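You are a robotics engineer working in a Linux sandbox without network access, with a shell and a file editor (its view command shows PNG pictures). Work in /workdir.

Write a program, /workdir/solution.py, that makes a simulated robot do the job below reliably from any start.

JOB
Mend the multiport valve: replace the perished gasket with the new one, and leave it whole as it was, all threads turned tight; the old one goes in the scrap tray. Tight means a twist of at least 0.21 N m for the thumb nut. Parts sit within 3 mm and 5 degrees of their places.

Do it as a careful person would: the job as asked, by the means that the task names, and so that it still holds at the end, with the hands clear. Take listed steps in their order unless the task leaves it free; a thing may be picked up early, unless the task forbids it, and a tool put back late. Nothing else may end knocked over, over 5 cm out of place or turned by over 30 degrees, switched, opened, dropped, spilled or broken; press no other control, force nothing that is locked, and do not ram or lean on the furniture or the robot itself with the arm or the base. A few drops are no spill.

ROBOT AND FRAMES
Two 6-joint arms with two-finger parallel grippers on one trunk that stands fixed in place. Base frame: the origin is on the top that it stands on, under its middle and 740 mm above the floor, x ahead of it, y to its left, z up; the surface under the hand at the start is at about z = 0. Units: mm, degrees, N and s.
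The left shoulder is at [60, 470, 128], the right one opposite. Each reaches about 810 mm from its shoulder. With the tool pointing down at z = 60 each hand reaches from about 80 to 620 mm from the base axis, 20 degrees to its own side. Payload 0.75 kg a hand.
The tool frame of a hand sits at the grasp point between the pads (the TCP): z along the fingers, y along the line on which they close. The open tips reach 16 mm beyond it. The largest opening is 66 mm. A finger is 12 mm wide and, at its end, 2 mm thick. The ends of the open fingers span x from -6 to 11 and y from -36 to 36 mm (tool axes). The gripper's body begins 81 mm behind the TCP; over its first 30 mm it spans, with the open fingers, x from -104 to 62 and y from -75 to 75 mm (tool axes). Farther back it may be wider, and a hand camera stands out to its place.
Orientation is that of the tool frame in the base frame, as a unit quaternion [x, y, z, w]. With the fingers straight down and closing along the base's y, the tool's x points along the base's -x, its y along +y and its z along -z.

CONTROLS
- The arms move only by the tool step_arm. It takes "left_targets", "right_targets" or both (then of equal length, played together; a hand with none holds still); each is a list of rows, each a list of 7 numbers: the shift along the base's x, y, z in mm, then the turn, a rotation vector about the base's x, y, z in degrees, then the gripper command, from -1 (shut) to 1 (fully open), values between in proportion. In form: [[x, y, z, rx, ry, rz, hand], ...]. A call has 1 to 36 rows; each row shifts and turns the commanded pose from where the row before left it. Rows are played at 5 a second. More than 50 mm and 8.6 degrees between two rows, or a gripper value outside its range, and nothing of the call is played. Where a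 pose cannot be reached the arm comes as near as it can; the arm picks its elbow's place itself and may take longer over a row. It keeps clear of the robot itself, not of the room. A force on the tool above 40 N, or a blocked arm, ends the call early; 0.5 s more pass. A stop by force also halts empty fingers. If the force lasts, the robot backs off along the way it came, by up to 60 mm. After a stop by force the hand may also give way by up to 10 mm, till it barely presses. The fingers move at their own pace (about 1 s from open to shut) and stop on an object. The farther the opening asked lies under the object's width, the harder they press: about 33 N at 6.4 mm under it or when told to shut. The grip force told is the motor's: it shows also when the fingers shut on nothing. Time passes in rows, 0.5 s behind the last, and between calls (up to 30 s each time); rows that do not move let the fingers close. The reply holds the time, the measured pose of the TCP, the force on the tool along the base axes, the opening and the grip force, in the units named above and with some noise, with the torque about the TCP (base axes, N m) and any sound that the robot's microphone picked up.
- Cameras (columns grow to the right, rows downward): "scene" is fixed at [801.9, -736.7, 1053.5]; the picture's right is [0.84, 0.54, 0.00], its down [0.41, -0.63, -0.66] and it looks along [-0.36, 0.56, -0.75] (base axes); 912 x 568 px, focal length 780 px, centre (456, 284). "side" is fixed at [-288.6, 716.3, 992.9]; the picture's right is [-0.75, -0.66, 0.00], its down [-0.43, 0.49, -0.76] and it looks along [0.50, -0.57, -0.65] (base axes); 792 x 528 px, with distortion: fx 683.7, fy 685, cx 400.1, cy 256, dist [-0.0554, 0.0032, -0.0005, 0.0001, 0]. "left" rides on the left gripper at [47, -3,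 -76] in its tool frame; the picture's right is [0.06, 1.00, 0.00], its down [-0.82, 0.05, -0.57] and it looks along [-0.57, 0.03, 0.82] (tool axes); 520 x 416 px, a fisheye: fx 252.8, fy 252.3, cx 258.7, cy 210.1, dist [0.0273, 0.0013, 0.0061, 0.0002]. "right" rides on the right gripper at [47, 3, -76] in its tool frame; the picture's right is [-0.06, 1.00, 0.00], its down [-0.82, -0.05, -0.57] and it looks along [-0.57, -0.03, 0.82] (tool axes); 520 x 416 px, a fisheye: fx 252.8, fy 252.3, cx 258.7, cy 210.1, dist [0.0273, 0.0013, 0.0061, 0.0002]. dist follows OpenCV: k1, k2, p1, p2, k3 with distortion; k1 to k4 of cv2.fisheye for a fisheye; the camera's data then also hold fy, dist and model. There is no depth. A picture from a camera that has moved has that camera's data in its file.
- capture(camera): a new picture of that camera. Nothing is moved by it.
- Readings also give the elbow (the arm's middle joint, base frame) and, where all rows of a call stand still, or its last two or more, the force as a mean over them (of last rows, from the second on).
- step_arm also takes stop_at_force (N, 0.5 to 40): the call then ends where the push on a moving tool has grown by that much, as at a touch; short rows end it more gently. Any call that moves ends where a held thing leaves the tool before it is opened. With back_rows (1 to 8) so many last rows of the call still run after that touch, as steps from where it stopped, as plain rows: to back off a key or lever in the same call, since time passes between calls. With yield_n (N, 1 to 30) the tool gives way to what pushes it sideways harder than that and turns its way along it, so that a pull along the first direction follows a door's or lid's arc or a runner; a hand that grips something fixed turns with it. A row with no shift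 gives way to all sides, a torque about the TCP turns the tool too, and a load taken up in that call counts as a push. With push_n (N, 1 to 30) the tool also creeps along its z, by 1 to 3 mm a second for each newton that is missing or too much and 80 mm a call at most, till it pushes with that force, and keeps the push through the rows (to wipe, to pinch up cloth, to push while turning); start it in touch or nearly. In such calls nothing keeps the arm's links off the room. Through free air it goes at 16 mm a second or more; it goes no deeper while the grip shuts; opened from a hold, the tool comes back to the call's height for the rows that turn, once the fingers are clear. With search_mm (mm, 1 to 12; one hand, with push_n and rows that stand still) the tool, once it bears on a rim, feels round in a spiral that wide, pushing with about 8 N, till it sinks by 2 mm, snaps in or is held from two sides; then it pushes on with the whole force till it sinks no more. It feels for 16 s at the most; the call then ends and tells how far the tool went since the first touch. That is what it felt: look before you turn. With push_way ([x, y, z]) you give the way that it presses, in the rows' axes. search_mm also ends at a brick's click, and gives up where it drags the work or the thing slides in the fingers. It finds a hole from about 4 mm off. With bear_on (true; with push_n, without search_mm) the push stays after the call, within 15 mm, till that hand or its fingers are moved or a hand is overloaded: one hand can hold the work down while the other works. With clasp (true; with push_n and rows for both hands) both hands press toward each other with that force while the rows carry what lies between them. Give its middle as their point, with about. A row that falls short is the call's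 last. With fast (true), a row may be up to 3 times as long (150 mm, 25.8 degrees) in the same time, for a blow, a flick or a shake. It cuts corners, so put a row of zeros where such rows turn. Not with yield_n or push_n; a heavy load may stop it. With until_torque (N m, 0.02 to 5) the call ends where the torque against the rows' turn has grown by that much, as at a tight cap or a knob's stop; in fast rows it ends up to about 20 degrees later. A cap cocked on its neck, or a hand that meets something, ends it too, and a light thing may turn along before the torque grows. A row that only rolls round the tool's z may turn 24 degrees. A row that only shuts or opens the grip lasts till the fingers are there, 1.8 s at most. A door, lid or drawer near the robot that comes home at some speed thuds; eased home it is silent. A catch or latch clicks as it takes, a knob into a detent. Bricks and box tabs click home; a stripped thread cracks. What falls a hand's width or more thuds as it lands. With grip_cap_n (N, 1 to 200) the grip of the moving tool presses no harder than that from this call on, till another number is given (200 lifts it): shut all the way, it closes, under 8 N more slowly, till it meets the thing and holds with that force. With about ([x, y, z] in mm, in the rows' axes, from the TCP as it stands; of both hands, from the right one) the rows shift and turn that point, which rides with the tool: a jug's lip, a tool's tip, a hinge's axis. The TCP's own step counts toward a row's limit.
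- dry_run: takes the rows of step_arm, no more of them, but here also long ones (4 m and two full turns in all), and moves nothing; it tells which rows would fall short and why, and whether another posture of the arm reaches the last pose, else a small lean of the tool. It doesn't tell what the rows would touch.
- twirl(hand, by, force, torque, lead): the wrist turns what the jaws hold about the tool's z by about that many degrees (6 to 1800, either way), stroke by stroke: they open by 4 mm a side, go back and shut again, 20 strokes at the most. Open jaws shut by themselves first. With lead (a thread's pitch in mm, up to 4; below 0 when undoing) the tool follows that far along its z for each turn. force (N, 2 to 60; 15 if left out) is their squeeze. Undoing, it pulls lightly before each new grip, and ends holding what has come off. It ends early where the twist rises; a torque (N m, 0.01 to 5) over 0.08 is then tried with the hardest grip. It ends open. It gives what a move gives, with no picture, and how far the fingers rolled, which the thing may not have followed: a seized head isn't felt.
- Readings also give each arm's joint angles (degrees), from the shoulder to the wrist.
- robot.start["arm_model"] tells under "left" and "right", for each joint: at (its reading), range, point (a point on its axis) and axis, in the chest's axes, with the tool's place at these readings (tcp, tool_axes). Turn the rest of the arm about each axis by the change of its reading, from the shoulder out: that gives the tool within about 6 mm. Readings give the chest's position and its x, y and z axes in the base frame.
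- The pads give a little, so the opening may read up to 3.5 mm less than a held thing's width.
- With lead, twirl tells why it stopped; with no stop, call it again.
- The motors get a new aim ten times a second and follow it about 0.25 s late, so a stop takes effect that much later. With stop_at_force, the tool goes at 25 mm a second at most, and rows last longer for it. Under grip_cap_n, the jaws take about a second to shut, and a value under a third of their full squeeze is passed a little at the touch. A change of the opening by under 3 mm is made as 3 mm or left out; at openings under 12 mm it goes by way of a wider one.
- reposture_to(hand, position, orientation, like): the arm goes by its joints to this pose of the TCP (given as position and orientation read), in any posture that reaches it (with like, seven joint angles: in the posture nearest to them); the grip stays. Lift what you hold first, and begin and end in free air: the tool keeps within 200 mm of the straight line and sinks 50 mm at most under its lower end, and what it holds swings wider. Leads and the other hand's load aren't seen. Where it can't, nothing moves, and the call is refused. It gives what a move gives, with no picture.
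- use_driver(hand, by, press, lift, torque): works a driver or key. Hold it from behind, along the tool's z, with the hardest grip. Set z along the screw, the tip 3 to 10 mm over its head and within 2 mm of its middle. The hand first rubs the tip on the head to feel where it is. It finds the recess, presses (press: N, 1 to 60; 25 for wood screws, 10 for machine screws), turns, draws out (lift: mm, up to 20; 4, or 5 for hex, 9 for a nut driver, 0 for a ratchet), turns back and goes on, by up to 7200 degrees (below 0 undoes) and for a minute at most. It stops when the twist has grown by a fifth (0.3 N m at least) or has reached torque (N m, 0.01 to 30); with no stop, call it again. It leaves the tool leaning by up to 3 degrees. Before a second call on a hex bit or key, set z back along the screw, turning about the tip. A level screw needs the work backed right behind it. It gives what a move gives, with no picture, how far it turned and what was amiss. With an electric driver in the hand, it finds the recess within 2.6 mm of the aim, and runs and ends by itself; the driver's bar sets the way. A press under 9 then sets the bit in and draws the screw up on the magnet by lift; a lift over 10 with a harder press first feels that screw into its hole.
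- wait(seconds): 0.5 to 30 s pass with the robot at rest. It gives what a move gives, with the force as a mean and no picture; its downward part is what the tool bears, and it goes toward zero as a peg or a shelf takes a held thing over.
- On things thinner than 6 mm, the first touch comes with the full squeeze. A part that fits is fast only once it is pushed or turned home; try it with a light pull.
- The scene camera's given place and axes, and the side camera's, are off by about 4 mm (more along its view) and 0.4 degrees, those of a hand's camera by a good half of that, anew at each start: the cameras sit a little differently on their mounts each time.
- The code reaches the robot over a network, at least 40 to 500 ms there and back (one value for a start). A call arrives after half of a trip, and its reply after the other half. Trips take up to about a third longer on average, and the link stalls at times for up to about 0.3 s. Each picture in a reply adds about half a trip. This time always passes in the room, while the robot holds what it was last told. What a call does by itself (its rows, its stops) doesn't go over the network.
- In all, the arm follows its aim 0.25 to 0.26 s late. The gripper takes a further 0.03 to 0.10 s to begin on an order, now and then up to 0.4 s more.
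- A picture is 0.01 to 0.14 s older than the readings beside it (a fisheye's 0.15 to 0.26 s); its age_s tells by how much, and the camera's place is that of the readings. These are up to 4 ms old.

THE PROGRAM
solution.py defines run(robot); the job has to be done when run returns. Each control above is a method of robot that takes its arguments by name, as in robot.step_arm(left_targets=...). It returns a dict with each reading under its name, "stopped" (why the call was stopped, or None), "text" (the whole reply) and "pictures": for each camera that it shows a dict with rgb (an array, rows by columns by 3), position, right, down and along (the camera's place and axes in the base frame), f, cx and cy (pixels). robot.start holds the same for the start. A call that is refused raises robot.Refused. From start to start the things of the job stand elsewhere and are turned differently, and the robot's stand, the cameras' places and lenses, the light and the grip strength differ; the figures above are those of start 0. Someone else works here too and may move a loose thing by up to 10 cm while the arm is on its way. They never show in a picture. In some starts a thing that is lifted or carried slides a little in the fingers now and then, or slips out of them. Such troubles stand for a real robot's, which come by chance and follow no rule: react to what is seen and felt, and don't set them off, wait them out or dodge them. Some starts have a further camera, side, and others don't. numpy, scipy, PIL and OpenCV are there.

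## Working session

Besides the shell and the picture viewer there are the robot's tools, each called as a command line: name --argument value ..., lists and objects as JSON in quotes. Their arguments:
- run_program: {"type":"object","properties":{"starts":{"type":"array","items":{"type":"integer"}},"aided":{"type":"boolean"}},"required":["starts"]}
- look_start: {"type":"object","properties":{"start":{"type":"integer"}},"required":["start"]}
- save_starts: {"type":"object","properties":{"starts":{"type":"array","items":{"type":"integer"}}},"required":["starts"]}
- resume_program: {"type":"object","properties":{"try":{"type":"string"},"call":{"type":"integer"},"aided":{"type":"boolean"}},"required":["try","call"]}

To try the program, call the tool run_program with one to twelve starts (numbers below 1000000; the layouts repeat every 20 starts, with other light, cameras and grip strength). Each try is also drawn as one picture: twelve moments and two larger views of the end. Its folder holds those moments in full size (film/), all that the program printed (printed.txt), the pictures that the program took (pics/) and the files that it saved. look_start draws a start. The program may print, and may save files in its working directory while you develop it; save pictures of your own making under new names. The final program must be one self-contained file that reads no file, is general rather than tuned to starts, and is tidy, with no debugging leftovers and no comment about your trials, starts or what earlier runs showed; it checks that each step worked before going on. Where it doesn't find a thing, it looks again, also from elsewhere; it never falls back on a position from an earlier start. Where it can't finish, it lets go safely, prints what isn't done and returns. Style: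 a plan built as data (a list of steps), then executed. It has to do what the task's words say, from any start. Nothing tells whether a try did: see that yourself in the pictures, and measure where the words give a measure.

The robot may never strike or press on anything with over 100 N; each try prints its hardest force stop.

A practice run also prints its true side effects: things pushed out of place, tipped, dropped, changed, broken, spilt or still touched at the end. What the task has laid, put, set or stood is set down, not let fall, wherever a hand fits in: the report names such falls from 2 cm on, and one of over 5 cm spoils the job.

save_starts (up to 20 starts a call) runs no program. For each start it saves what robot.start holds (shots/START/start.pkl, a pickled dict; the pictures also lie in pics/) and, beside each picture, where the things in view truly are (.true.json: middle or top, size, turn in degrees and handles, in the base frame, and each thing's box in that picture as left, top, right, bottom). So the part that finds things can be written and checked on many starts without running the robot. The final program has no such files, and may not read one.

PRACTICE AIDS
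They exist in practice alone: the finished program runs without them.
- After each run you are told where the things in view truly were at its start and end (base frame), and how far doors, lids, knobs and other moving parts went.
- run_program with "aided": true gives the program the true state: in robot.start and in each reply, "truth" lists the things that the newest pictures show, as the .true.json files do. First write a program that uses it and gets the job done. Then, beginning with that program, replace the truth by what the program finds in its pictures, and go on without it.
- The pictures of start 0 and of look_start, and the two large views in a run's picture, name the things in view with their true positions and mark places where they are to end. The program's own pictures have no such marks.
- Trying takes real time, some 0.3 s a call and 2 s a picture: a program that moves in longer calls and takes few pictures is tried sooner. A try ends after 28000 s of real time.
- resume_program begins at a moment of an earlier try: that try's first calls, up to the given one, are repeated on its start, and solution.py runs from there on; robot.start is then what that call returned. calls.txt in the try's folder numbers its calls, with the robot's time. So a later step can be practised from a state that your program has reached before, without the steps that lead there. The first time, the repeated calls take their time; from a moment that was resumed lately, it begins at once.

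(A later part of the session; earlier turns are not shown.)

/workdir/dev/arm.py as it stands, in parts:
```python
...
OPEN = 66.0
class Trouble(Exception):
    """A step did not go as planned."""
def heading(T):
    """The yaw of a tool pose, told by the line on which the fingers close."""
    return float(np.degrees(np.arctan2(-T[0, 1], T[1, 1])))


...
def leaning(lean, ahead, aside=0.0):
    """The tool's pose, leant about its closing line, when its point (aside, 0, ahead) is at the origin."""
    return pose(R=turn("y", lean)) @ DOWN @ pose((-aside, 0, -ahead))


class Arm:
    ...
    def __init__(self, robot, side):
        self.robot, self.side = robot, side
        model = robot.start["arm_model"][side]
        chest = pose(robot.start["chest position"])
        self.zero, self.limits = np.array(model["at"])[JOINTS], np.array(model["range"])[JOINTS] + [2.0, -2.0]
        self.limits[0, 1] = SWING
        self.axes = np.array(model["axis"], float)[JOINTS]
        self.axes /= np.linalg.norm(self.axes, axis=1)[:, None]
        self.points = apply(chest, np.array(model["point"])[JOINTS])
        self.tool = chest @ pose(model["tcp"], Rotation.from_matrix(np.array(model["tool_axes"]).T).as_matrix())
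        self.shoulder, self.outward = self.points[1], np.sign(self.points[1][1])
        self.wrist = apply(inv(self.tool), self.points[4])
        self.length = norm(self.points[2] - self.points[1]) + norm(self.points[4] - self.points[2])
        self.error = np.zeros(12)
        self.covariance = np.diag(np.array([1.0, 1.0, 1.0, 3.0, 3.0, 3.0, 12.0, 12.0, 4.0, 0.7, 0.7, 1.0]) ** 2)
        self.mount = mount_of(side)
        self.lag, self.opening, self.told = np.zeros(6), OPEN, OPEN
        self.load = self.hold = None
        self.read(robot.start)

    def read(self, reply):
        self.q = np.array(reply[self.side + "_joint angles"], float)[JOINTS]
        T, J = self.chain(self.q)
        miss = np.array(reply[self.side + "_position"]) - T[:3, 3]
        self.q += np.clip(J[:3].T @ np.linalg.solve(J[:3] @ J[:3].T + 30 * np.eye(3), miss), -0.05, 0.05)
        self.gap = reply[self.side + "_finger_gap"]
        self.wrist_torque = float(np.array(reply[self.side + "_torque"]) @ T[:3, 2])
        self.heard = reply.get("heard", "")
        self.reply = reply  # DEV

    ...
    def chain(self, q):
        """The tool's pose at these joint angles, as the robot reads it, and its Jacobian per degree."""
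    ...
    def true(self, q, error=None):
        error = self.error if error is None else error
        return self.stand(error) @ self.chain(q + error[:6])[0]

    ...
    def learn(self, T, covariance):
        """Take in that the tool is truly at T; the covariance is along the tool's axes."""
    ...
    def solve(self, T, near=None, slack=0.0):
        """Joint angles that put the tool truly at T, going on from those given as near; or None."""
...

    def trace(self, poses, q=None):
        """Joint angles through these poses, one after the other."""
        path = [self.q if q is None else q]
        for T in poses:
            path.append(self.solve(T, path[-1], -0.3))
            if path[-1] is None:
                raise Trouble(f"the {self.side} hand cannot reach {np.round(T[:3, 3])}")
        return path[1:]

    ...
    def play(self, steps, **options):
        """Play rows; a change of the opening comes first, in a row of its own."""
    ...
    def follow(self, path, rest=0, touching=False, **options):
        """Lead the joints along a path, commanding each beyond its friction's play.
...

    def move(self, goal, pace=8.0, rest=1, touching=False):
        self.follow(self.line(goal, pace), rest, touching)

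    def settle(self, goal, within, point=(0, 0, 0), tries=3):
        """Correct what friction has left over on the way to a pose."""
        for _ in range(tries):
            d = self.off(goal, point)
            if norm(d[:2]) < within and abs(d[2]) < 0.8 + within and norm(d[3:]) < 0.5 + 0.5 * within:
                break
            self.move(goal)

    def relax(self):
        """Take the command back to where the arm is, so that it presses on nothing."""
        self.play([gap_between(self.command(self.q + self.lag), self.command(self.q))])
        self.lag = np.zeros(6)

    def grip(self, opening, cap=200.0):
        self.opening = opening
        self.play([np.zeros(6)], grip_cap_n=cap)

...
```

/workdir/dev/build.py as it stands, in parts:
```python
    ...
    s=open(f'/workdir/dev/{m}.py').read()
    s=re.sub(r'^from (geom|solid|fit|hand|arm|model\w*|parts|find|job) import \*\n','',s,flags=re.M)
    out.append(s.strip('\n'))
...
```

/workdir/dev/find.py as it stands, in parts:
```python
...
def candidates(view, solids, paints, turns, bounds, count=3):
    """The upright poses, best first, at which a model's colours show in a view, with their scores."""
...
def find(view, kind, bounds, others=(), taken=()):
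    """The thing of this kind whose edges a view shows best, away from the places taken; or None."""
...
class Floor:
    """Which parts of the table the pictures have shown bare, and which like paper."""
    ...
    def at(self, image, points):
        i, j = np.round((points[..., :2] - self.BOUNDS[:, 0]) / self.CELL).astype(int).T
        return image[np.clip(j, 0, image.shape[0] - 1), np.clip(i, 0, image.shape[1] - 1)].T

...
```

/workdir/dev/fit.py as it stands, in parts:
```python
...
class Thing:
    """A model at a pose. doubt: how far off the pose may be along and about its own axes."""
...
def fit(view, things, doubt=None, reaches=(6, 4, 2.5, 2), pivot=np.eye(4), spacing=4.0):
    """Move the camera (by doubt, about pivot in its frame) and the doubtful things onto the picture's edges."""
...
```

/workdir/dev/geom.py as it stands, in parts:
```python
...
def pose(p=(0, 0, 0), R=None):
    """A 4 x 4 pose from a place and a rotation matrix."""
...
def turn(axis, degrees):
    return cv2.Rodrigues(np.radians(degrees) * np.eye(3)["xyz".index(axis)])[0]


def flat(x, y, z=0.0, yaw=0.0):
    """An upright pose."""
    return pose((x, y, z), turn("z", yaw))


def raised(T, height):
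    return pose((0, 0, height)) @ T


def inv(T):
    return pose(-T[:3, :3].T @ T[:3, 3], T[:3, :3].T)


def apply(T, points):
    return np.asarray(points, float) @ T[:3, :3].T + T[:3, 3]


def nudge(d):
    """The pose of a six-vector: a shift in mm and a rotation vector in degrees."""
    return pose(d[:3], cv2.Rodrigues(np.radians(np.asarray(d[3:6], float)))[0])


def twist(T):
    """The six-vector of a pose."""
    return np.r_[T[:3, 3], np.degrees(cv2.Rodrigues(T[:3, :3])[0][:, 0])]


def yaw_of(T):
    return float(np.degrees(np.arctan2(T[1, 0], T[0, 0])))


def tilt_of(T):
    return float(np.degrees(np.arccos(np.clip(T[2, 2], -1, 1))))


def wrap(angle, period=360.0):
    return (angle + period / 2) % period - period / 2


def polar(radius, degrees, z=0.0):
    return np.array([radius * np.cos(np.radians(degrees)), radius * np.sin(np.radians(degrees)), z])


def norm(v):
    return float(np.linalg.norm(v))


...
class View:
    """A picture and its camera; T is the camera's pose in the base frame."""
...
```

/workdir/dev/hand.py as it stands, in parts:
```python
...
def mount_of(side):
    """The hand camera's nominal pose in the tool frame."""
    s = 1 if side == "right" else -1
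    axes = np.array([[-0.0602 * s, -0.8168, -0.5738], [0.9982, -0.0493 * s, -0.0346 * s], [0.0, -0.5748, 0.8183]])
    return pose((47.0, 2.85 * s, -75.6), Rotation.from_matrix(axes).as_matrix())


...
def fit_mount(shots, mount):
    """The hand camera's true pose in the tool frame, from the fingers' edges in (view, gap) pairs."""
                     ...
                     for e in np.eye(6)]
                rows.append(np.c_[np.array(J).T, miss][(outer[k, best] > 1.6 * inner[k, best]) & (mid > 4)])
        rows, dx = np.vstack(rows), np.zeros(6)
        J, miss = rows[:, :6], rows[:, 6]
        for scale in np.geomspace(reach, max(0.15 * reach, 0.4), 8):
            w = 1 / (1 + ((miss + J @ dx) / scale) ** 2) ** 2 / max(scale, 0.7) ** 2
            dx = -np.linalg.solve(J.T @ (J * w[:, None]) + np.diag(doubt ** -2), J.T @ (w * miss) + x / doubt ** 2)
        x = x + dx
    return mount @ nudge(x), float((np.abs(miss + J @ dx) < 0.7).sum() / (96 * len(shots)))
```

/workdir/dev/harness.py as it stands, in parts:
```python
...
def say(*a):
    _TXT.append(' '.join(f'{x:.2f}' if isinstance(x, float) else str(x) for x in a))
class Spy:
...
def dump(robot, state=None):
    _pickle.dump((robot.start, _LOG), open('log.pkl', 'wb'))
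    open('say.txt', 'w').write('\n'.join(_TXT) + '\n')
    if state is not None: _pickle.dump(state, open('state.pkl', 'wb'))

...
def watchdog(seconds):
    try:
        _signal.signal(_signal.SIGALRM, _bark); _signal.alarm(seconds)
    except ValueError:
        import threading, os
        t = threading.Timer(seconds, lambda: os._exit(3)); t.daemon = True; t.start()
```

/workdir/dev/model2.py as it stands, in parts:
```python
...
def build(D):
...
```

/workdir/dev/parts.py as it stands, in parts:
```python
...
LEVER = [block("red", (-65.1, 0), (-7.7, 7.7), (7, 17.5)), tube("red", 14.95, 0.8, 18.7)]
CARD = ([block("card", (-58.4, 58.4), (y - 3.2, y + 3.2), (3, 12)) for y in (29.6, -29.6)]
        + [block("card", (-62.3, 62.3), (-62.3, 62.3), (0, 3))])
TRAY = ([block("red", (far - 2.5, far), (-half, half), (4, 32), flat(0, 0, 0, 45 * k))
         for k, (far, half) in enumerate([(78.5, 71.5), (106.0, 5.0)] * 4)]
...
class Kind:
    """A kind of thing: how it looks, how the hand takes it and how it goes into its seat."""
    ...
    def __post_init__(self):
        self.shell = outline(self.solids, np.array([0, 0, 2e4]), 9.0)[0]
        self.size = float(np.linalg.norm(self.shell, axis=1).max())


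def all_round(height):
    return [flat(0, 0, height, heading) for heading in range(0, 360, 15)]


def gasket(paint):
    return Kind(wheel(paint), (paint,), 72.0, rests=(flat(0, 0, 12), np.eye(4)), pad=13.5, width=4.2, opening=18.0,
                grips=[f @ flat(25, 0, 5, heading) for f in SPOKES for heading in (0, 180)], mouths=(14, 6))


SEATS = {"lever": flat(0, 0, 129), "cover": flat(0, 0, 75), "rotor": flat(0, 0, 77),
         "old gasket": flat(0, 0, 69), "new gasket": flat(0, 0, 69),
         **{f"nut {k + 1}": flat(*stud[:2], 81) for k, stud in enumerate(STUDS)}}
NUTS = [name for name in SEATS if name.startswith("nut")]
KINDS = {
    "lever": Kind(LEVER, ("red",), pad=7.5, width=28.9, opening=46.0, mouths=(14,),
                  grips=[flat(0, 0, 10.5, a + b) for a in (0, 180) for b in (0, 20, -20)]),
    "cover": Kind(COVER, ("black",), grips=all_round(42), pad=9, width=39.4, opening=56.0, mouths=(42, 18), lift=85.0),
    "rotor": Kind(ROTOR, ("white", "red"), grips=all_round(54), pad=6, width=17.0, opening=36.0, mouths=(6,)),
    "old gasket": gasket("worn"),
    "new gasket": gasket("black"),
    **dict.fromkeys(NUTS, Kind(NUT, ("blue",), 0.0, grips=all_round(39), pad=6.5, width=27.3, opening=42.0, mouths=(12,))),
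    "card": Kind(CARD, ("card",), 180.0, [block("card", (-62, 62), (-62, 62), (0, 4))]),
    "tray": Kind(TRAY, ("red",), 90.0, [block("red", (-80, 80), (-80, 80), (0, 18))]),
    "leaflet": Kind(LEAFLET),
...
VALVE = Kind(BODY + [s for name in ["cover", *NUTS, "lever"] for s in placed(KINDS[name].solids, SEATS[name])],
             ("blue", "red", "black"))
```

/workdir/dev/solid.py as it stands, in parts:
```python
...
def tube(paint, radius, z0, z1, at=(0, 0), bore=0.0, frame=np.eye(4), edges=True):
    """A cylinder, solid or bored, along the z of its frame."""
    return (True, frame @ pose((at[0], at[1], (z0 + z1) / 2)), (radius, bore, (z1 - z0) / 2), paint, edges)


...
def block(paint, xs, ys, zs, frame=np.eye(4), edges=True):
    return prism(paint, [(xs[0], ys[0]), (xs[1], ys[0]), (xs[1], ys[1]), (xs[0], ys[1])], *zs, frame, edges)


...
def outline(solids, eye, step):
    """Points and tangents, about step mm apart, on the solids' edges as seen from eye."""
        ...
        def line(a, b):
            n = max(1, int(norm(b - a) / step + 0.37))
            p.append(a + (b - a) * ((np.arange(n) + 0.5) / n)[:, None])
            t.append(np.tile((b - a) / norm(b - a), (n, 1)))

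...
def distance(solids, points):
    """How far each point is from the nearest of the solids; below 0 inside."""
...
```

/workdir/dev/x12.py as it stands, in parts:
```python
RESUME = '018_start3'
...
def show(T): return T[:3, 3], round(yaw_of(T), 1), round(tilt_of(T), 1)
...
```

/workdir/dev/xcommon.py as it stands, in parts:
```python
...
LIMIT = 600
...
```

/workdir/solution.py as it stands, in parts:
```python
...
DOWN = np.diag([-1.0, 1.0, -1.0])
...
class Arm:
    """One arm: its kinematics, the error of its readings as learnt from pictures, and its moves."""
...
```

```bash
cd /workdir; cat > dev/room.py <<'EOF'
from arm import *


# ---------------------------------------------------------------- planning

FINGER_CUTS = [(16, -1, 10.5, 2.5), (11, -3, 11, 4.5), (6, -5, 11.5, 6.5), (-6, -9, 13.5, 12), (-20, -14, 16, 18),
               (-35, -20, 19, 25), (-50, -25, 20, 32), (-66, -25, 22, 38)]  # z, x from and to, thickness
FINGER = np.array([(x, y, z) for z, x0, x1, thick in FINGER_CUTS for x in np.linspace(x0, x1, 3) for y in (0, thick)])
HOUSING = np.vstack([np.reshape(np.meshgrid(*(np.linspace(lo, hi, (hi - lo) // 26 + 2) for lo, hi in box)), (3, -1)).T
                     for box in [((-30, 25), (-75, 75), (-111, -81)), ((-104, -30), (-25, 25), (-140, -90)),
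                                 ((30, 62), (-12, 12), (-105, -70)), ((-30, 30), (-30, 30), (-230, -130))]])
LEANS = (0, 8, -8, 15, -15, 22, -22, 30, -30, 38, -38, 46, -46)
RISES = (0, 5, 10, 17, 26)
FAR = 60.0


def hand_at(gap):
    """Points on the hand, in the tool frame."""
    finger = FINGER + [0, gap / 2, 0]
    return np.vstack([finger, finger * [1, -1, 1], HOUSING])


MARGINS = np.interp(-hand_at(0)[:, 2], [-16, 10, 80], [0.5, 3, 10])


def grasp_of(kind, grip, lean, aside=3.0):
    """The tool's pose on a thing, in the thing's frame."""
    return raised(grip, 0.05 * abs(lean)) @ leaning(lean, kind.pad, aside)


@dataclass(eq=False)
class Part:
    """A thing in the room. Its state is fixed, seated, loose, held or lost."""
    name: str
    T: np.ndarray
    state: str

    def __post_init__(self):
        self.kind = KINDS[self.name]


class Room:
    """Where everything is, and the grasps and ways that keep clear of it."""

    def __init__(self, arms):
        self.arms, self.floor = arms, Floor()
        self.parts = {name: Part(name, np.eye(4), "lost") for name in KINDS}
        self.parts["robot"].state = "fixed"

    def standing(self, *but):
        return [part for part in self.parts.values() if part.state not in ("held", "lost") and part not in but]

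    def space(self, points, but=None, far=FAR):
        """How far each point is from the standing things, far at the most."""
        space = np.full(len(points), far)
        for part in self.standing(but):
            local = apply(inv(part.T), points)
            near = np.linalg.norm(local, axis=1) < part.kind.size + far
            if near.any():
                space[near] = np.minimum(space[near], distance(part.kind.solids, local[near]))
        return space

    def clearance(self, T, gap, but=None, arm=None):
        """How much room the hand has to spare at a pose, with the arm's load if an arm is given."""
        points, margins = hand_at(gap), MARGINS
        if arm and arm.load:
            load = apply(arm.hold, arm.load.kind.shell[::2])
            points, margins = np.vstack([points, load]), np.r_[margins, np.zeros(len(load))]
        points = apply(T, points)
        return float((np.minimum(self.space(points, but), points[:, 2]) - margins).min())

    def reach(self, arm, part, T):
        """Joint angles over the tool pose T, if the hand can get down to the part from there; else None."""
        low = arm.solve(T, None, 1.0) if T[2, 2] < -0.55 else None
        high = None if low is None else arm.solve(raised(T, part.kind.lift), low, 1.0)
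        if high is not None and all(self.clearance(raised(T, z), part.kind.opening, part) > 0 for z in (0, 20)):
            return high
        return None

    def deliver(self, arm, part, grasp, goals):
        """Of groups of goals for a part, the best in the first group that this grasp reaches, and the joints over it."""
        for group in goals:
            options = [(goal, self.reach(arm, part, goal @ grasp)) for goal in group]
            options = [option for option in options if option[1] is not None]
            if options:
                return min(options, key=lambda option: effort(option[1]))
        return None

    def choose(self, part, goals):
        """The arm and the least leaning grasp that take a part to one of the arm's goals, and the joints over it."""
        kind, goals = part.kind, {arm: goals(arm) for arm in self.arms}
        for lean in LEANS:
            grasps = [grasp_of(kind, grip, lean) for grip in kind.grips]
            grasps = [g for g in grasps if (distance(kind.solids, apply(g, hand_at(kind.opening))) > MARGINS).all()]
            options = [(arm, g, self.reach(arm, part, part.T @ g)) for arm in self.arms for g in grasps]
            for arm, grasp, q in sorted((o for o in options if o[2] is not None), key=lambda o: effort(o[2])):
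                if self.deliver(arm, part, grasp, goals[arm]):
                    return arm, grasp, q
        return None

    def spots(self, arm, part, rest, count=10):
        """Groups of poses on free, bare table where the arm can lay a part down, the nearest to the valve first."""
        radius = np.hypot(*apply(rest, part.kind.shell)[:, :2].T).max()
        places = np.array([arm.shoulder * [1, 1, 0] + polar(reach, arm.outward * bearing)
                           for reach in range(240, 520, 20) for bearing in range(-72, 20, 3)])
        disc = np.array([polar(r, a) for r in np.linspace(0.3, 1, 4) * (radius + 15) for a in range(0, 360, 20)])
        spare = self.space(places + [0, 0, 8], part, radius + 60.0) - radius
        cost = np.linalg.norm(places - self.parts["body"].T[:3, 3], axis=1) - 3 * spare
        cost[(spare < 30) | (np.abs(places[:, 1]) + radius > 580)] = np.inf
        cost[self.floor.at(self.floor.bare > 0.3, places[:, None] + disc).mean(1) < 0.9] = np.inf
        groups = []
        while len(groups) < count and np.isfinite(cost.min()):
            place = places[cost.argmin()]
            groups.append([flat(*place, yaw) @ rest for yaw in range(0, 360, 45)])
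            cost[np.linalg.norm(places - place, axis=1) < 45] = np.inf
        return groups

    def vantage(self, arm, point, away, roll=0.0):
        """Joint angles at which the tool points at a place from that far away; or None."""
        for lean in (0, 15, -15, 30, -30, 45, -45):
            poses = [flat(*point, yaw) @ leaning(lean, away) for yaw in range(0, 360, 20)]
            options = [(arm.solve(T, None, 1.0), T) for T in poses]
            for q, T in sorted((o for o in options if o[0] is not None), key=lambda o: abs(o[0][5] - roll)):
                if self.clearance(T, OPEN, None, arm) > 20:
                    return q
        return None

    def sweep(self, nut, seat):
        """The arm, grasp and range of yaws of the strokes that turn a nut best."""
        options = []
        for lean in (0, 12, -12, 20, -20, 28, -28, 36, -36, 44, -44):
            grasp = grasp_of(nut.kind, nut.kind.grips[0], lean, 0.0)
            for arm in self.arms:
                poses = [seat @ flat(0, 0, 0, yaw) @ grasp for yaw in range(0, 360, 10)]
                q, first = None, 0
                for k, T in enumerate(poses * 2):
                    q = arm.solve(raised(T, THREAD), q, 0.7)
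                    if q is None or self.clearance(T, nut.kind.opening, nut) < 0:
                        q, first = None, k + 1
                    elif k - first >= 4:
                        options.append((10 * (k - first) + 0.1 * q[2], arm, grasp, (10 * first, 10 * k)))
            if any(option[0] > 110 for option in options):
                break
        return max(options, key=lambda option: option[0])[1:] if options else None

    def route(self, arm, goal):
        """Joint angles, row by row, on a free way to those of the goal; slow where there is little room."""
        ends = [(arm.true(q)[:3, 3], self.clearance(arm.true(q), arm.gap, None, arm) - 2) for q in (arm.q, goal)]
        for up, down in sorted(((a, b) for a in RISES for b in RISES), key=sum):
            path, corners = [arm.q], [arm.lifted(arm.q, up), arm.lifted(goal, down), goal]
            while corners and len(path) < 150:
                T, J = arm.chain(path[-1])
                here = arm.true(path[-1])
                room = self.clearance(here, arm.gap, None, arm)
                aways = [norm(here[:3, 3] - end) for end, _ in ends]
                if room < min(15, *(least + 0.2 * away for away, (_, least) in zip(aways, ends))):
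                    break
                ahead = corners[0] - path[-1]
                pace = np.clip(min(room, 10 + 0.6 * min(aways)), 8, 42)
                rows = max(norm(J[:3] @ ahead) / pace, norm(J[3:] @ ahead) / 8)
                path.append(path[-1] + ahead / rows if rows > 1 else corners.pop(0))
            if not corners:
                return [q for before, q in zip(path, path[1:]) if np.abs(q - before).max() > 1e-6]
        raise Trouble(f"no free way for the {arm.side} arm")


def effort(q):
    """How awkward a posture is: a straight elbow and a wound wrist count against it."""
    return 0.5 * abs(q[5]) + 0.5 * abs(q[3]) - min(q[2], 80)
EOF
python3 - <<'EOF'
import re
p='/workdir/dev/arm.py'; s=open(p).read()
s=s.replace('''        self.heard = reply.get("heard", "")
''','''        self.heard += str(reply.get("heard", ""))
''').replace('''        self.load = self.hold = None
''','''        self.load, self.hold, self.heard = None, None, ""
''').replace('''    def trace(self, poses, q=None):
        """Joint angles through these poses, one after the other."""
        path = [self.q if q is None else q]
''','''    def lifted(self, q, degrees):
        """The same posture with the shoulder raised, the tool pointing as before."""
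        return np.clip(q + degrees * np.array([0, -1, 0, 0, np.cos(np.radians(q[3])), 0]), *self.limits.T) if degrees else q

    def trace(self, poses):
        """Joint angles through these poses, one after the other."""
        path = [self.q]
''').replace("12.0, 12.0, 4.0, 0.7, 0.7, 1.0","14.0, 14.0, 4.0, 0.7, 0.7, 2.0").replace("def move(self, goal, pace=8.0, rest=1, touching=False)","def move(self, goal, pace=8.0, rest=2, touching=False)")
open(p,'w').write(s)
p='/workdir/dev/parts.py'; s=open(p).read()
s=s.replace('''CARD = ([block("card", (-58.4, 58.4), (y - 3.2, y + 3.2), (3, 12)) for y in (29.6, -29.6)]
        + [block("card", (-62.3, 62.3), (-62.3, 62.3), (0, 3))])
''','''CARD = [tube("card", 62, 0, 3, edges=False)]
''').replace('''    "card": Kind(CARD, ("card",), 180.0, [block("card", (-62, 62), (-62, 62), (0, 4))]),
''','''    "card": Kind(CARD),
''').replace('''        self.shell = outline(self.solids, np.array([0, 0, 2e4]), 9.0)[0]
''','''        self.shell = outline([(*solid[:4], True) for solid in self.solids], np.array([0, 0, 2e4]), 9.0)[0]
''').replace("rests=(flat(0, 0, 12), np.eye(4))","rests=(np.eye(4), flat(0, 0, 12))"
).replace('''Kind(LEVER, ("red",), pad=7.5, width=28.9, opening=46.0, mouths=(14,),
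                  grips=[flat(0, 0, 10.5, a + b) for a in (0, 180) for b in (0, 20, -20)]),''','''Kind(LEVER, ("red",), rests=(pose((0, 0, -0.3), turn("y", -3.5)),), pad=7.5, width=28.9, opening=46.0,
                  grips=[flat(0, 0, 11.5, a + b) for a in (0, 180) for b in (0, 20, -20)], mouths=(14,)),'''
).replace("grips=all_round(54), pad=6, width=17.0","grips=all_round(58), pad=8, width=17.0"
).replace('''pad=6.5, width=27.3, opening=42.0, mouths=(12,))),''','''pad=6.5, width=27.3, opening=42.0, mouths=(6,))),'''
).replace('''NUTS = [name''','''THREAD = 6.0  # the height, and the number of turns, between a nut that rests on its stud and a tight one
NUTS = [name''')
open(p,'w').write(s)
EOF
sed -i 's/find|job)/find|room|job)/' dev/build.py; cat dev/build.py
```

```text
import sys,re
mods=sys.argv[1:]; out=[]
for k,m in enumerate(mods):
    s=open(f'/workdir/dev/{m}.py').read()
    s=re.sub(r'^from (geom|solid|fit|hand|arm|model\w*|parts|find|room|job) import \*\n','',s,flags=re.M)
    out.append(s.strip('\n'))
open('/workdir/solution.py','w').write('\n\n\n'.join(out)+'\n')
```

```bash
cd /workdir; cat > dev/job.py <<'EOF'
from room import *


# ---------------------------------------------------------------- looking

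DOUBTS = {"fixed": None, "seated": (0.8, 0.8, 0.4, 0.3, 0.3, 1.5), "loose": (4, 4, 1.5, 0.7, 0.7, 4),
          "held": (2, 2, 2, 3, 3, 3)}
OUTLOOKS = [(170, 240), (380, 240), (330, 450)]  # places on each arm's side from which the bench is seen


class Scout:
    """Moves the hands about and keeps the room's record true to what their cameras show."""

    def __init__(self, robot):
        self.robot, self.arms = robot, [Arm(robot, side) for side in ("left", "right")]
        self.room, self.busy = Room(self.arms), None
        self.parts, self.body = self.room.parts, self.room.parts["body"]

    def travel(self, arm, q):
        """Take an arm to these joint angles, once the other is out of its way."""
        if self.busy not in (None, arm):
            self.retire(self.busy)
        self.busy = arm
        arm.follow(self.room.route(arm, q), rest=2)

    def retire(self, arm):
        self.travel(arm, arm.solve(pose((290, 490 * arm.outward, 260)) @ DOWN))
        self.busy = None

    def visit(self, arm, point, away, roll=0.0):
        """Point the hand at a place from that far away, if it can be done."""
        q = self.room.vantage(arm, point, away, roll)
        if q is not None:
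            arm.opening = 0.0 if arm.load else OPEN
            self.travel(arm, q)
        return q is not None

    def look(self, arm, target=None, rough=False):
        """Fit what is near the hand to a new picture, and give the parts that are where they were thought to be.

        The valve's body corrects the arm's readings; the poses of the target and of the load are renewed.
        """
        view = self.view = arm.view()
        if arm.load:
            arm.load.T = arm.T @ arm.hold
        things = {part: Thing(part.kind.solids, part.T, DOUBTS["loose" if part is target else part.state])
                  for part in self.parts.values() if part.state != "lost" and part.name not in ("robot", "leaflet")
                  and norm(part.T[:2, 3] - view.T[:2, 3]) < 330}
        if rough:
            bounds = self.body.T[:2, 3:] + [-70, 70]
            shown = candidates(view, VALVE.solids, VALVE.paints, [yaw_of(self.body.T)], bounds, 1)[0][0]
            view.T = self.body.T @ inv(shown) @ view.T
        if not any(part.kind.paints or part is self.body for part in things):
            return set()
        fit(view, list(things.values()), [12, 12, 8, 4, 4, 4] if rough else [2, 2, 2, 0.7, 0.7, 0.7],
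            (16, 12, 8, 5, 3, 2) if rough else (10, 6, 4, 2.5, 2), inv(arm.mount))
        seen = {part for part, thing in things.items() if thing.support > 0.45 and thing.seen > 24}
        before = arm.T  # DEV
        if self.body in seen and things[self.body].seen > 60:
            arm.learn(view.T @ inv(arm.mount), view.covariance)
        shift = arm.T @ arm.mount @ inv(view.T)
        note_look(self, arm, things, shift, before, target)  # DEV
        view.T = arm.T @ arm.mount
        for part in seen & {target, arm.load}:
            part.T = shift @ things[part].T
        if arm.load in seen:
            arm.hold = inv(arm.T) @ arm.load.T
        return seen

    def spot(self, part, view, bounds):
        """Look for a lost part in a view."""
        others = [Thing(other.kind.solids, other.T, None, False) for other in self.parts.values()
                  if other.state != "lost" and other.name not in ("robot", "leaflet")]
        taken = [other.T[:3, 3] for other in self.parts.values() if other.kind is part.kind and other.state != "lost"]
        thing = find(view, part.kind, bounds, others, taken)
        if thing:
            part.T, part.state = thing.T, "loose"
            if part.name == "new gasket" and part.T[2, 3] > 6:
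                self.parts["card"].T, self.parts["card"].state = flat(*part.T[:2, 3]), "fixed"
        note_spot(self, part, thing)  # DEV
        return thing is not None

    def locate(self, part):
        """Look for a lost part round where it was last, then all over the bench."""
        last = part.T[:3, 3] * [1, 1, 0]
        aims = [last] + [last + polar(110, angle) for angle in (45, 135, 225, 315)]
        aims += [np.array([x, side * y, 0.0]) for side in (1, -1) for x, y in OUTLOOKS]
        for aim in aims:
            arms = [arm for arm in self.arms if arm.load] or sorted(self.arms, key=lambda a: norm(aim - a.shoulder))
            for arm in arms:
                if self.visit(arm, aim, 240):
                    self.look(arm)
                    if self.spot(part, self.view, aim[:2, None] + [-170, 170]):
                        return
                    break
        raise Trouble(f"the {part.name} is not to be found")

    def find_valve(self):
        def views():
            for camera in ("scene", "side"):
                if camera in self.robot.start["pictures"]:
                    yield View(self.robot.capture(camera=camera)["pictures"][camera])
            for arm in self.arms:
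                if self.visit(arm, (220, 40 * arm.outward, 0), 330):
                    yield arm.view()

        for view in views():
            valve = find(view, VALVE, BENCH)
            if valve:
                self.body.T, self.body.state = flat(*valve.T[:2, 3], 0, yaw_of(valve.T)), "fixed"
                for name in SEATS.keys() - {"new gasket"}:
                    self.parts[name].T, self.parts[name].state = self.body.T @ SEATS[name], "seated"
                return
        raise Trouble("the valve is not to be found")

    def calibrate(self, arm):
        """Learn the error of an arm's readings from three views of the valve."""
        count = 0
        for away, roll in ((130, 0), (90, 80), (60, -80), (110, 130), (80, -130), (160, 40)):
            if count < 3 and self.visit(arm, raised(self.body.T, 148)[:3, 3], away, roll):
                count += self.body in self.look(arm, rough=not count)
        if count < 3:
            raise Trouble(f"the {arm.side} camera does not show the valve")

    def survey(self):
        """Find the valve, tune both arms on it, and map the rest of the bench."""
        for arm in self.arms:
            self.busy = None
            self.retire(arm)
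            shots = [(View(self.robot.start["pictures"][arm.side]), OPEN), (arm.view(), arm.gap)]
            arm.mount = fit_mount(shots, mount_of(arm.side))
        self.find_valve()
        for arm in self.arms:
            self.calibrate(arm)
            for x, y in OUTLOOKS:
                aim = np.array([x, y * arm.outward, 0.0])
                if self.visit(arm, aim, 300):
                    self.look(arm)
                    self.room.floor.add(self.view)
                    for name in ("new gasket", "tray"):
                        if self.parts[name].state == "lost":
                            self.spot(self.parts[name], self.view, aim[:2, None] + [-170, 170])
        leaflet = self.room.floor.leaflet()
        if leaflet is not None:
            self.parts["leaflet"].T, self.parts["leaflet"].state = leaflet, "fixed"
        for name in ("new gasket", "tray"):
            if self.parts[name].state == "lost":
                self.locate(self.parts[name])


# ---------------------------------------------------------------- handling

TIGHT = 0.36  # N m at the wrist, which leaves well over the twist asked for once its friction is taken off


class Spanner:
    """A hand round a thumb nut. It keeps count of how many turns the nut is from tight."""

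    def __init__(self, arm, nut, seat, grasp, yaw):
        self.arm, self.nut, self.seat, self.grasp, self.yaw = arm, nut, seat, grasp, yaw

    def pose(self, yaw, turns):
        return self.seat @ flat(0, 0, np.clip(turns, 0, THREAD), yaw) @ self.grasp

    def swing(self, to, opening, **options):
        """Go round the nut to a yaw; with shut fingers the nut turns too."""
        arm, nut, shut, start = self.arm, self.nut, not opening, self.yaw
        yaws = np.linspace(start, to, int(abs(to - start) / (23 if self.grasp[2, 2] < -0.999 else 8)) + 2)[1:]
        arm.opening = opening
        stopped = arm.follow(arm.trace([self.pose(yaw, nut.turns + shut * (yaw - start) / 360) for yaw in yaws]),
                             touching=shut, **options)
        middle = (start + to) / 2
        self.yaw = middle + wrap(yaw_of(inv(self.seat) @ arm.T @ inv(self.grasp)) - middle)
        nut.turns += shut * (self.yaw - start) / 360
        note_swing(self, shut, stopped)  # DEV
        if shut and abs(arm.gap - nut.kind.width) > 4:
            raise Trouble(f"the fingers have lost {nut.name}")
        return stopped


class Mechanic(Scout):
    """The steps of the job. Each starts from the room as it is, so it can be tried again."""

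    def seat_of(self, part):
        return self.body.T @ SEATS[part.name]

    def misfit(self, part, seat):
        """How far a part is from its seat: sideways, upward, tilted and turned."""
        d = inv(seat) @ part.T
        return norm(d[:2, 3]), d[2, 3], tilt_of(d), wrap(yaw_of(d), part.kind.period) if part.kind.period else 0.0

    def approach(self, part, goals):
        """Bring an open hand over a part, and see that the part is still there."""
        for _ in range(4):
            if part.state == "lost":
                self.locate(part)
            choice = self.room.choose(part, goals)
            if choice is None:
                raise Trouble(f"no grasp takes the {part.name} to its place")
            arm, grasp, q = choice
            arm.opening, was = part.kind.opening, part.T
            self.travel(arm, q)
            if part not in self.look(arm, part):
                part.state = "lost" if part.state == "loose" else part.state
            if part.state != "lost" and norm(twist(inv(was) @ part.T)) < 12:
                return arm, grasp
        raise Trouble(f"the {part.name} does not stay in sight")

    def take(self, arm, part, grasp):
        """Go down to a part and shut the fingers on it."""
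        arm.move(part.T @ grasp, rest=1)
        arm.settle(part.T @ grasp, 0.8)
        arm.relax()
        arm.grip(0.0)
        note_arm(self, arm, "took", part)  # DEV
        if abs(arm.gap - part.kind.width) > 0.15 * part.kind.width + 2:
            raise Trouble(f"the fingers missed the {part.name}")
        arm.load, arm.hold, part.state = part, inv(arm.T) @ part.T, "held"

    def pick(self, part, goals):
        arm, grasp = self.approach(part, goals)
        threaded = part.name in NUTS and part.state == "seated"
        self.take(arm, part, grasp)
        low = arm.T
        arm.move(raised(low, 5), 2.0, 1, touching=True)
        if threaded and arm.T[2, 3] - low[2, 3] < 2:
            self.release(arm, "seated")
            part.turns = THREAD - 0.8
            raise Trouble(f"{part.name} is still on its thread")
        arm.move(raised(low, part.kind.lift), 5.0)
        self.check_load(arm)

    def check_load(self, arm):
        """See how the load lies in the fingers now."""
        part = arm.load
        if arm.gap < 0.5 * part.kind.width:
            raise Trouble(f"the {part.name} has slipped out")
        if part not in self.look(arm):
            raise Trouble(f"the {part.name} is not seen in the fingers")

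    def carry(self, part, goals):
        """Bring a part over the first of its goals that can be reached."""
        if part.state != "held":
            self.pick(part, goals)
        arm = self.busy
        found = self.room.deliver(arm, part, inv(arm.hold), goals(arm))
        if found is None:
            raise Trouble(f"the {part.name} cannot be taken to its place as it is held")
        self.travel(arm, found[1])
        self.check_load(arm)
        return arm, found[0]

    def height(self, arm, goal):
        return (arm.T @ arm.hold)[2, 3] - goal[2, 3]

    def sink(self, arm, goal, start, end, give=2.2):
        """Lower the load between two heights over its goal, in short steps; tell whether it came to bear."""
        for height in np.linspace(start, end, int(np.ceil((start - end) / 2.5)) + 1)[1:]:
            arm.move(raised(goal, height) @ inv(arm.hold), 2.0, 1, touching=True)
            note_sink(self, arm, goal, height)  # DEV
            if self.height(arm, goal) - height > give:
                return True
        return False

    def release(self, arm, state):
        """Let go of the load, and see from above how it has come to lie."""
        part = arm.load
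        arm.relax()
        part.T, part.state, arm.load = arm.T @ arm.hold, state, None
        arm.grip(part.kind.opening)
        arm.move(raised(arm.T, 36), 6.0)
        if part not in self.look(arm, part):
            part.state = "lost"

    def set_down(self, arm, goal):
        part = arm.load
        arm.move(raised(goal, 5) @ inv(arm.hold), rest=1)
        if not self.sink(arm, goal, 5, -10) or self.height(arm, goal) > 5:
            raise Trouble(f"the {part.name} does not come to stand")
        self.release(arm, "loose")
        if part.state == "lost":
            self.locate(part)

    def enter(self, arm, goal, mouth):
        """Line the load up over a height at which it enters something, and lower it in; if it bears, feel for the way."""
        for _ in range(3):
            arm.move(raised(goal, mouth + 4) @ inv(arm.hold), 5.0)
            self.check_load(arm)
            arm.settle(raised(goal, mouth + 2.5) @ inv(arm.hold), 0.5, arm.hold[:3, 3], 4)
            if self.sink(arm, goal, mouth + 2.5, mouth - 5):
                arm.relax()
                arm.play([np.zeros(6)] * 3, push_n=5, search_mm=4, push_way=[0, 0, -1])
            if self.height(arm, goal) < mouth - 2.5:
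                return
        raise Trouble(f"the {arm.load.name} does not go in")

    def reach_round(self, nut):
        """Put an open hand round a nut. Gives its spanner, the ends of its strokes and the pose by which it came."""
        seat = self.seat_of(nut)
        sweep = self.room.sweep(nut, seat)
        if sweep is None:
            raise Trouble(f"{nut.name} cannot be turned")
        arm, grasp, (lo, hi) = sweep
        yaw = (lo + hi) / 2
        spanner = Spanner(arm, nut, seat, grasp, yaw)
        stroke = spanner.pose(yaw, nut.turns)
        for lean in LEANS:
            entry = stroke @ pose((0, 0, nut.kind.pad), turn("y", lean)) @ pose((0, 0, -nut.kind.pad))
            q = self.room.reach(arm, nut, entry)
            if q is not None:
                arm.opening = nut.kind.opening
                self.travel(arm, q)
                if nut not in self.look(arm, nut) or self.misfit(nut, seat)[0] > 4:
                    raise Trouble(f"{nut.name} is not on its stud")
                arm.move(entry, rest=1)
                if lean:
                    arm.move(stroke, rest=1)
                arm.settle(stroke, 0.8)
                return spanner, lo, hi, inv(stroke) @ entry
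        raise Trouble(f"the hand cannot get round {nut.name}")

    def leave(self, spanner, yaw, entry):
        arm, nut = spanner.arm, spanner.nut
        arm.relax()
        spanner.swing(yaw, nut.kind.opening)
        nut.T = raised(spanner.seat, np.clip(nut.turns, 0, THREAD))
        entry = spanner.pose(yaw, nut.turns) @ entry
        arm.move(entry, rest=0)
        arm.move(raised(entry, 34), 6.0)

    # -- the steps

    def unscrew(self, name):
        nut = self.parts[name]
        spanner, lo, hi, entry = self.reach_round(nut)
        for _ in range(int(8 * 360 / (hi - lo)) + 2):
            if nut.turns < THREAD + 0.3:
                spanner.swing(lo, nut.kind.opening)
                spanner.swing(min(hi, lo + 360 * (THREAD + 0.4 - nut.turns)), 0.0, grip_cap_n=200)
        self.leave(spanner, (lo + hi) / 2, entry)

    def park(self, name):
        part = self.parts[name]
        if name in NUTS and part.state == "seated" and part.turns < THREAD:
            self.unscrew(name)
        self.set_down(*self.carry(part, lambda arm: self.room.spots(arm, part, part.kind.rests[0])))

    def scrap(self, name):
        part, tray = self.parts[name], self.parts["tray"]

        def goals(_):
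            return [[flat(*tray.T[:2, 3], 4, yaw) for yaw in range(0, 360, 15)]]

        for _ in range(3):
            if tray.state == "lost":
                self.locate(tray)
            arm, goal = self.carry(part, goals)
            if tray not in self.look(arm, tray):
                tray.state = "lost"
            elif norm(tray.T[:2, 3] - goal[:2, 3]) < 12:
                self.set_down(arm, pose((*tray.T[:2, 3], 4), goal[:3, :3]))
                if norm(part.T[:2, 3] - tray.T[:2, 3]) < 30:
                    return
        raise Trouble(f"the {name} is not in the tray")

    def fit_in(self, name):
        part = self.parts[name]
        part.turns = THREAD if name in NUTS else 0.0
        seat = raised(self.seat_of(part), part.turns)
        if name == "lever":
            seat[:2, 3] = self.parts["rotor"].T[:2, 3]
        arm, goal = self.carry(part, lambda _: [[seat @ flat(0, 0, 0, yaw)
                                                 for yaw in np.arange(0, 360, part.kind.period or 15)]])
        for mouth in part.kind.mouths:
            self.enter(arm, goal, mouth)
        arm.heard = ""
        if self.height(arm, goal) > 4:
            arm.move(raised(goal, 3) @ inv(arm.hold), 3.0, 1, touching=True)
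        self.sink(arm, goal, self.height(arm, goal), -5)
        if name == "lever":
            for depth in (4, 5.5, 7, 8.5):
                if "snap" not in arm.heard:
                    arm.move(raised(goal, -depth) @ inv(arm.hold), 2.0, touching=True)
        snapped = name != "lever" or "snap" in arm.heard
        self.release(arm, "seated")
        aside, up, tilt, yaw = self.misfit(part, seat)
        say("misfit", name, aside, up, tilt, yaw, snapped)  # DEV
        if part.state == "lost" or not snapped or aside > 2.4 or abs(up) > 2.4 or tilt > 3 or abs(yaw) > 3.5:
            raise Trouble(f"the {name} does not sit in its place")

    def screw(self, name):
        nut = self.parts[name]
        spanner, lo, hi, entry = self.reach_round(nut)
        arm, tight = spanner.arm, False
        for _ in range(int(9 * 360 / (hi - lo)) + 4):
            spanner.swing(hi, nut.kind.opening)
            if spanner.swing(lo, 0.0, grip_cap_n=24, until_torque=0.2) or -arm.wrist_torque > 0.2:
                for _ in range(6):
                    if not tight and spanner.yaw > lo + 4:
                        spanner.swing(max(lo, spanner.yaw - 9), 0.0, grip_cap_n=200)
                        tight = -arm.wrist_torque > TIGHT
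            if tight:
                break
        self.leave(spanner, (lo + hi) / 2, entry)
        seen = nut in self.look(arm, nut)
        up = self.misfit(nut, spanner.seat)[1]
        say("screwed", name, nut.turns, up, tight)  # DEV
        if not (tight and seen and up < 2):
            nut.turns = max(up, 0.0)
            raise Trouble(f"{name} is not tight")

    def align(self, name):
        """Turn the rotor by its stem till its arrow points as it did."""
        part = self.parts[name]
        seat = self.seat_of(part)
        for _ in range(4):
            arm, grasp = self.approach(part, lambda _: [[seat]])
            yaw = self.misfit(part, seat)[3]
            say("rotor yaw", yaw)  # DEV
            if abs(yaw) < 2:
                return
            self.take(arm, part, grasp)
            arm.move(part.T @ flat(0, 0, 0, -yaw) @ inv(arm.hold), 4.0, touching=True)
            self.release(arm, "seated")
        raise Trouble(f"the {name} does not point as it did")

    def clear_hands(self):
        if self.busy:
            self.retire(self.busy)

    # -- troubles

    def recover(self):
        """After a trouble: note a load that is gone, free the fingers and back off upward."""
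        arm = self.busy
        if arm is None:
            return
        arm.relax()
        if arm.load and arm.gap < 0.5 * arm.load.kind.width:
            arm.load.T, arm.load.state, arm.load = arm.T @ arm.hold, "lost", None
        if not arm.load:
            arm.grip(min(OPEN, max(arm.opening, arm.gap + 14 * (not arm.opening))))
        if self.room.clearance(arm.T, arm.gap, None, arm) < 15:
            above = arm.solve(raised(arm.T, 36), arm.q)
            arm.follow(arm.line(raised(arm.T, 36), 5.0) if above is not None
                       else [arm.lifted(arm.q, 0.5 * k) for k in range(1, 10)], rest=2)

    def attempt(self, step, *names):
        """Try a step a few times; tell whether it was done."""
        for tries in range(5):
            try:
                if tries:
                    self.recover()
                step(self, *names)
                return True
            except (Trouble, self.robot.Refused) as trouble:
                print(f"{step.__name__} {' '.join(names)}: {trouble}")
        return False

    def give_up(self):
        """Lay down what is held and take the hands away."""
        self.attempt(Mechanic.recover)
        for arm in self.arms:
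            if arm.load:
                self.attempt(Mechanic.park, arm.load.name)
        self.attempt(Mechanic.clear_hands)


PLAN = [
    (Mechanic.survey,),
    (Mechanic.park, "lever"),
    *[(step, nut) for nut in NUTS for step in (Mechanic.unscrew, Mechanic.park)],
    (Mechanic.park, "cover"),
    (Mechanic.park, "rotor"),
    (Mechanic.scrap, "old gasket"),
    (Mechanic.fit_in, "new gasket"),
    (Mechanic.fit_in, "rotor"),
    (Mechanic.fit_in, "cover"),
    *[(step, nut) for nut in NUTS for step in (Mechanic.fit_in, Mechanic.screw)],
    (Mechanic.align, "rotor"),
    (Mechanic.fit_in, "lever"),
    (Mechanic.clear_hands,),
]


def run(robot):
    mechanic = Mechanic(robot)
    for done, step in enumerate(PLAN):
        if not mechanic.attempt(*step):
            mechanic.give_up()
            print("Not done:", "; ".join(" ".join([action.__name__, *names]) for action, *names in PLAN[done:]))
            return
    print("The valve is whole again, with the new gasket in it; the old one is in the tray.")
EOF
python3 - <<'EOF'
p='/workdir/dev/room.py'; s=open(p).read()
s=s.replace('''    state: str

''','''    state: str
    turns: float = 0.0  # how far a nut is from tight

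''')
open(p,'w').write(s)
p='/workdir/dev/hand.py'; s=open(p).read()
s=s.replace("    return mount @ nudge(x), float((np.abs(miss + J @ dx) < 0.7).sum() / (96 * len(shots)))","    say('mount', x, float((np.abs(miss + J @ dx) < 0.7).sum() / (96 * len(shots))))  # DEV\n    return mount @ nudge(x)")
open(p,'w').write(s)
EOF
cat > dev/devrun.py <<'EOF'


# DEV runner
import time as _time, copy as _copy
TRUE = {'lever': ('selector lever', (-26, 0, 10)), 'cover': ('valve cover', (18, 0, 25)), 'rotor': ('valve rotor', (0, 0, 33)),
        'old gasket': ('perished gasket', (0, 0, 4)), 'new gasket': ('new gasket', (0, 0, 4)), 'tray': ('scrap tray', (0, 0, 16)),
        'leaflet': ('leaflet', (0, 0, 133)), **{n: ('thumb nut', (0, 0, 23)) for n in NUTS}}
_ROBOT = None
def truth_of(part, T=None):
    if not _ROBOT.truth or part.name not in TRUE: return ''
    name, off = TRUE[part.name]; T = part.T if T is None else T; c = apply(T, off)
    ts = sorted((t for t in _ROBOT.truth if t['name'] == name), key=lambda t: norm(np.array(t['centre']) - c))
    if not ts: return 'unseen'
    t = ts[0]; return f"true {[int(x) for x in t['centre']]} y{wrap(t['yaw'] + 90):.0f} t{t['tilt']} err {c - np.array(t['centre'])}"
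def _n(): return f'#{_ROBOT.n + BASE} t={_ROBOT.time:.0f}'
def note_look(job, arm, things, shift, before, target):
    say(_n(), 'look', arm.side, 'arm', twist(inv(before) @ arm.T), ' '.join(f'{p.name}:{t.seen}/{t.support:.2f}' for p, t in things.items() if t.seen or p in (target, arm.load)))
    for p in (target, arm.load):
        if p in things: say('      ', p.name, 'moved', twist(inv(p.T) @ shift @ things[p].T), 'at', (shift @ things[p].T)[:3, 3], f'y{yaw_of(things[p].T):.0f} t{tilt_of(things[p].T):.1f}', truth_of(p, shift @ things[p].T))
def note_spot(job, part, thing):
    say(_n(), 'spot', part.name, *((thing.T[:3, 3], f'y{yaw_of(thing.T):.0f} t{tilt_of(thing.T):.0f}', thing.seen, thing.support, thing.score, truth_of(part)) if thing else ('none',)))
def note_arm(job, arm, what, part):
    say(_n(), what, part.name, arm.side, 'T', arm.T[:3, 3], f'head {heading(arm.T):.0f} lean {180 - tilt_of(arm.T):.0f}', 'q', arm.q.round(0), 'gap', arm.gap)
def note_sink(job, arm, goal, height):
    d = arm.T @ arm.hold
    say(_n(), f'   sink {height:.1f}', d[:3, 3] - goal[:3, 3], 'F', arm.reply[arm.side + '_force'])
def note_swing(sp, shut, stopped):
    a = sp.arm
    say(_n(), f'   swing {"shut" if shut else "open"} yaw {sp.yaw:.0f} turns {sp.nut.turns:.2f} tq {-a.wrist_torque:.2f}', 'off', a.off(sp.pose(sp.yaw, sp.nut.turns), (0, 0, 6.5)), 'gap', a.gap, 'F', a.reply[a.side + '_force'], 'STOP' if stopped else '')
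def _freeze(m):
    d = dict(busy=m.busy.side if m.busy else None, floor=(m.room.floor.bare.astype(np.float16), m.room.floor.paper.astype(np.float16)),
             parts={n: {k: v for k, v in p.__dict__.items() if k != 'kind'} for n, p in m.parts.items()},
             arms=[{k: (v.name if k == 'load' and v else v) for k, v in a.__dict__.items() if k not in ('robot', 'reply')} for a in m.arms])
    return _copy.deepcopy(d)
def _thaw(robot, d):
    m = Mechanic.__new__(Mechanic); m.robot = robot; m.arms = []
    for ad in d['arms']:
        a = Arm.__new__(Arm); a.__dict__.update(ad); a.robot = robot; m.arms.append(a)
        if 'left_position' in robot.start: a.read(robot.start)
    m.room = Room(m.arms); m.parts = m.room.parts; m.body = m.parts['body']
    m.room.floor.bare, m.room.floor.paper = (x.astype(np.float32) for x in d['floor'])
    for n, pd in d['parts'].items(): m.parts[n].__dict__.update(pd)
    for a in m.arms: a.load = m.parts[a.load] if a.load else None
    m.busy = next((a for a in m.arms if a.side == d['busy']), None)
    return m
def print(*a): say('PRINT', *a); _builtins.print(*a)
BASE = 0
def run(robot):
    global _ROBOT, BASE
    watchdog(LIMIT); robot = _ROBOT = Spy(robot); states, first, t0 = {}, 0, _time.time()
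    try:
        if RESUME:
            states = _pickle.load(open(f'/workdir/runs/{RESUME[0]}/state.pkl', 'rb')); first = RESUME[1]
            BASE = states[first]['call']; m = _thaw(robot, states[first]); states = {k: v for k, v in states.items() if k <= first}
        else: m = Mechanic(robot)
        for k in range(first, min(LAST + 1, len(PLAN))):
            states[k] = dict(_freeze(m), call=robot.n + BASE); step = PLAN[k]
            say(f'==== step {k} {step[0].__name__} {step[1:]} {_n()} real {_time.time() - t0:.0f} cpu {_time.process_time():.0f}')
            if not m.attempt(*step):
                m.give_up(); print('Not done from step', k); break
            if k == 0: say('V', m.body.T[:3, 3], yaw_of(m.body.T), 'leaflet', m.parts['leaflet'].state, m.room.floor.score, yaw_of(m.parts['leaflet'].T), truth_of(m.parts['leaflet']), [a.error for a in m.arms])
        else:
            states[k + 1] = dict(_freeze(m), call=robot.n + BASE); print('reached the end', _n(), f'real {_time.time() - t0:.0f}')
    except BaseException:
        say(_tb.format_exc()); _builtins.print('CRASH')
    finally:
        _signal.alarm(0); dump(robot, states)
EOF
cat > dev/mk.sh <<'EOF'
#!/bin/bash
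# usage: mk.sh LAST [RUN STEP]
cd /workdir
R=None; [ -n "$2" ] && R="('$2', $3)"
echo "RESUME, LAST, LIMIT = $R, $1, ${LIMIT:-4000}" > dev/cfg.py
python3 dev/build.py geom solid fit hand parts find arm room job harness cfg devrun && python3 -c "import solution"
[ -n "$2" ] && python3 -c "import pickle; print('call', pickle.load(open('/workdir/runs/$2/state.pkl','rb'))[$3]['call'])"
true
EOF
chmod +x dev/mk.sh; dev/mk.sh 0
```

```text
(no output)
```

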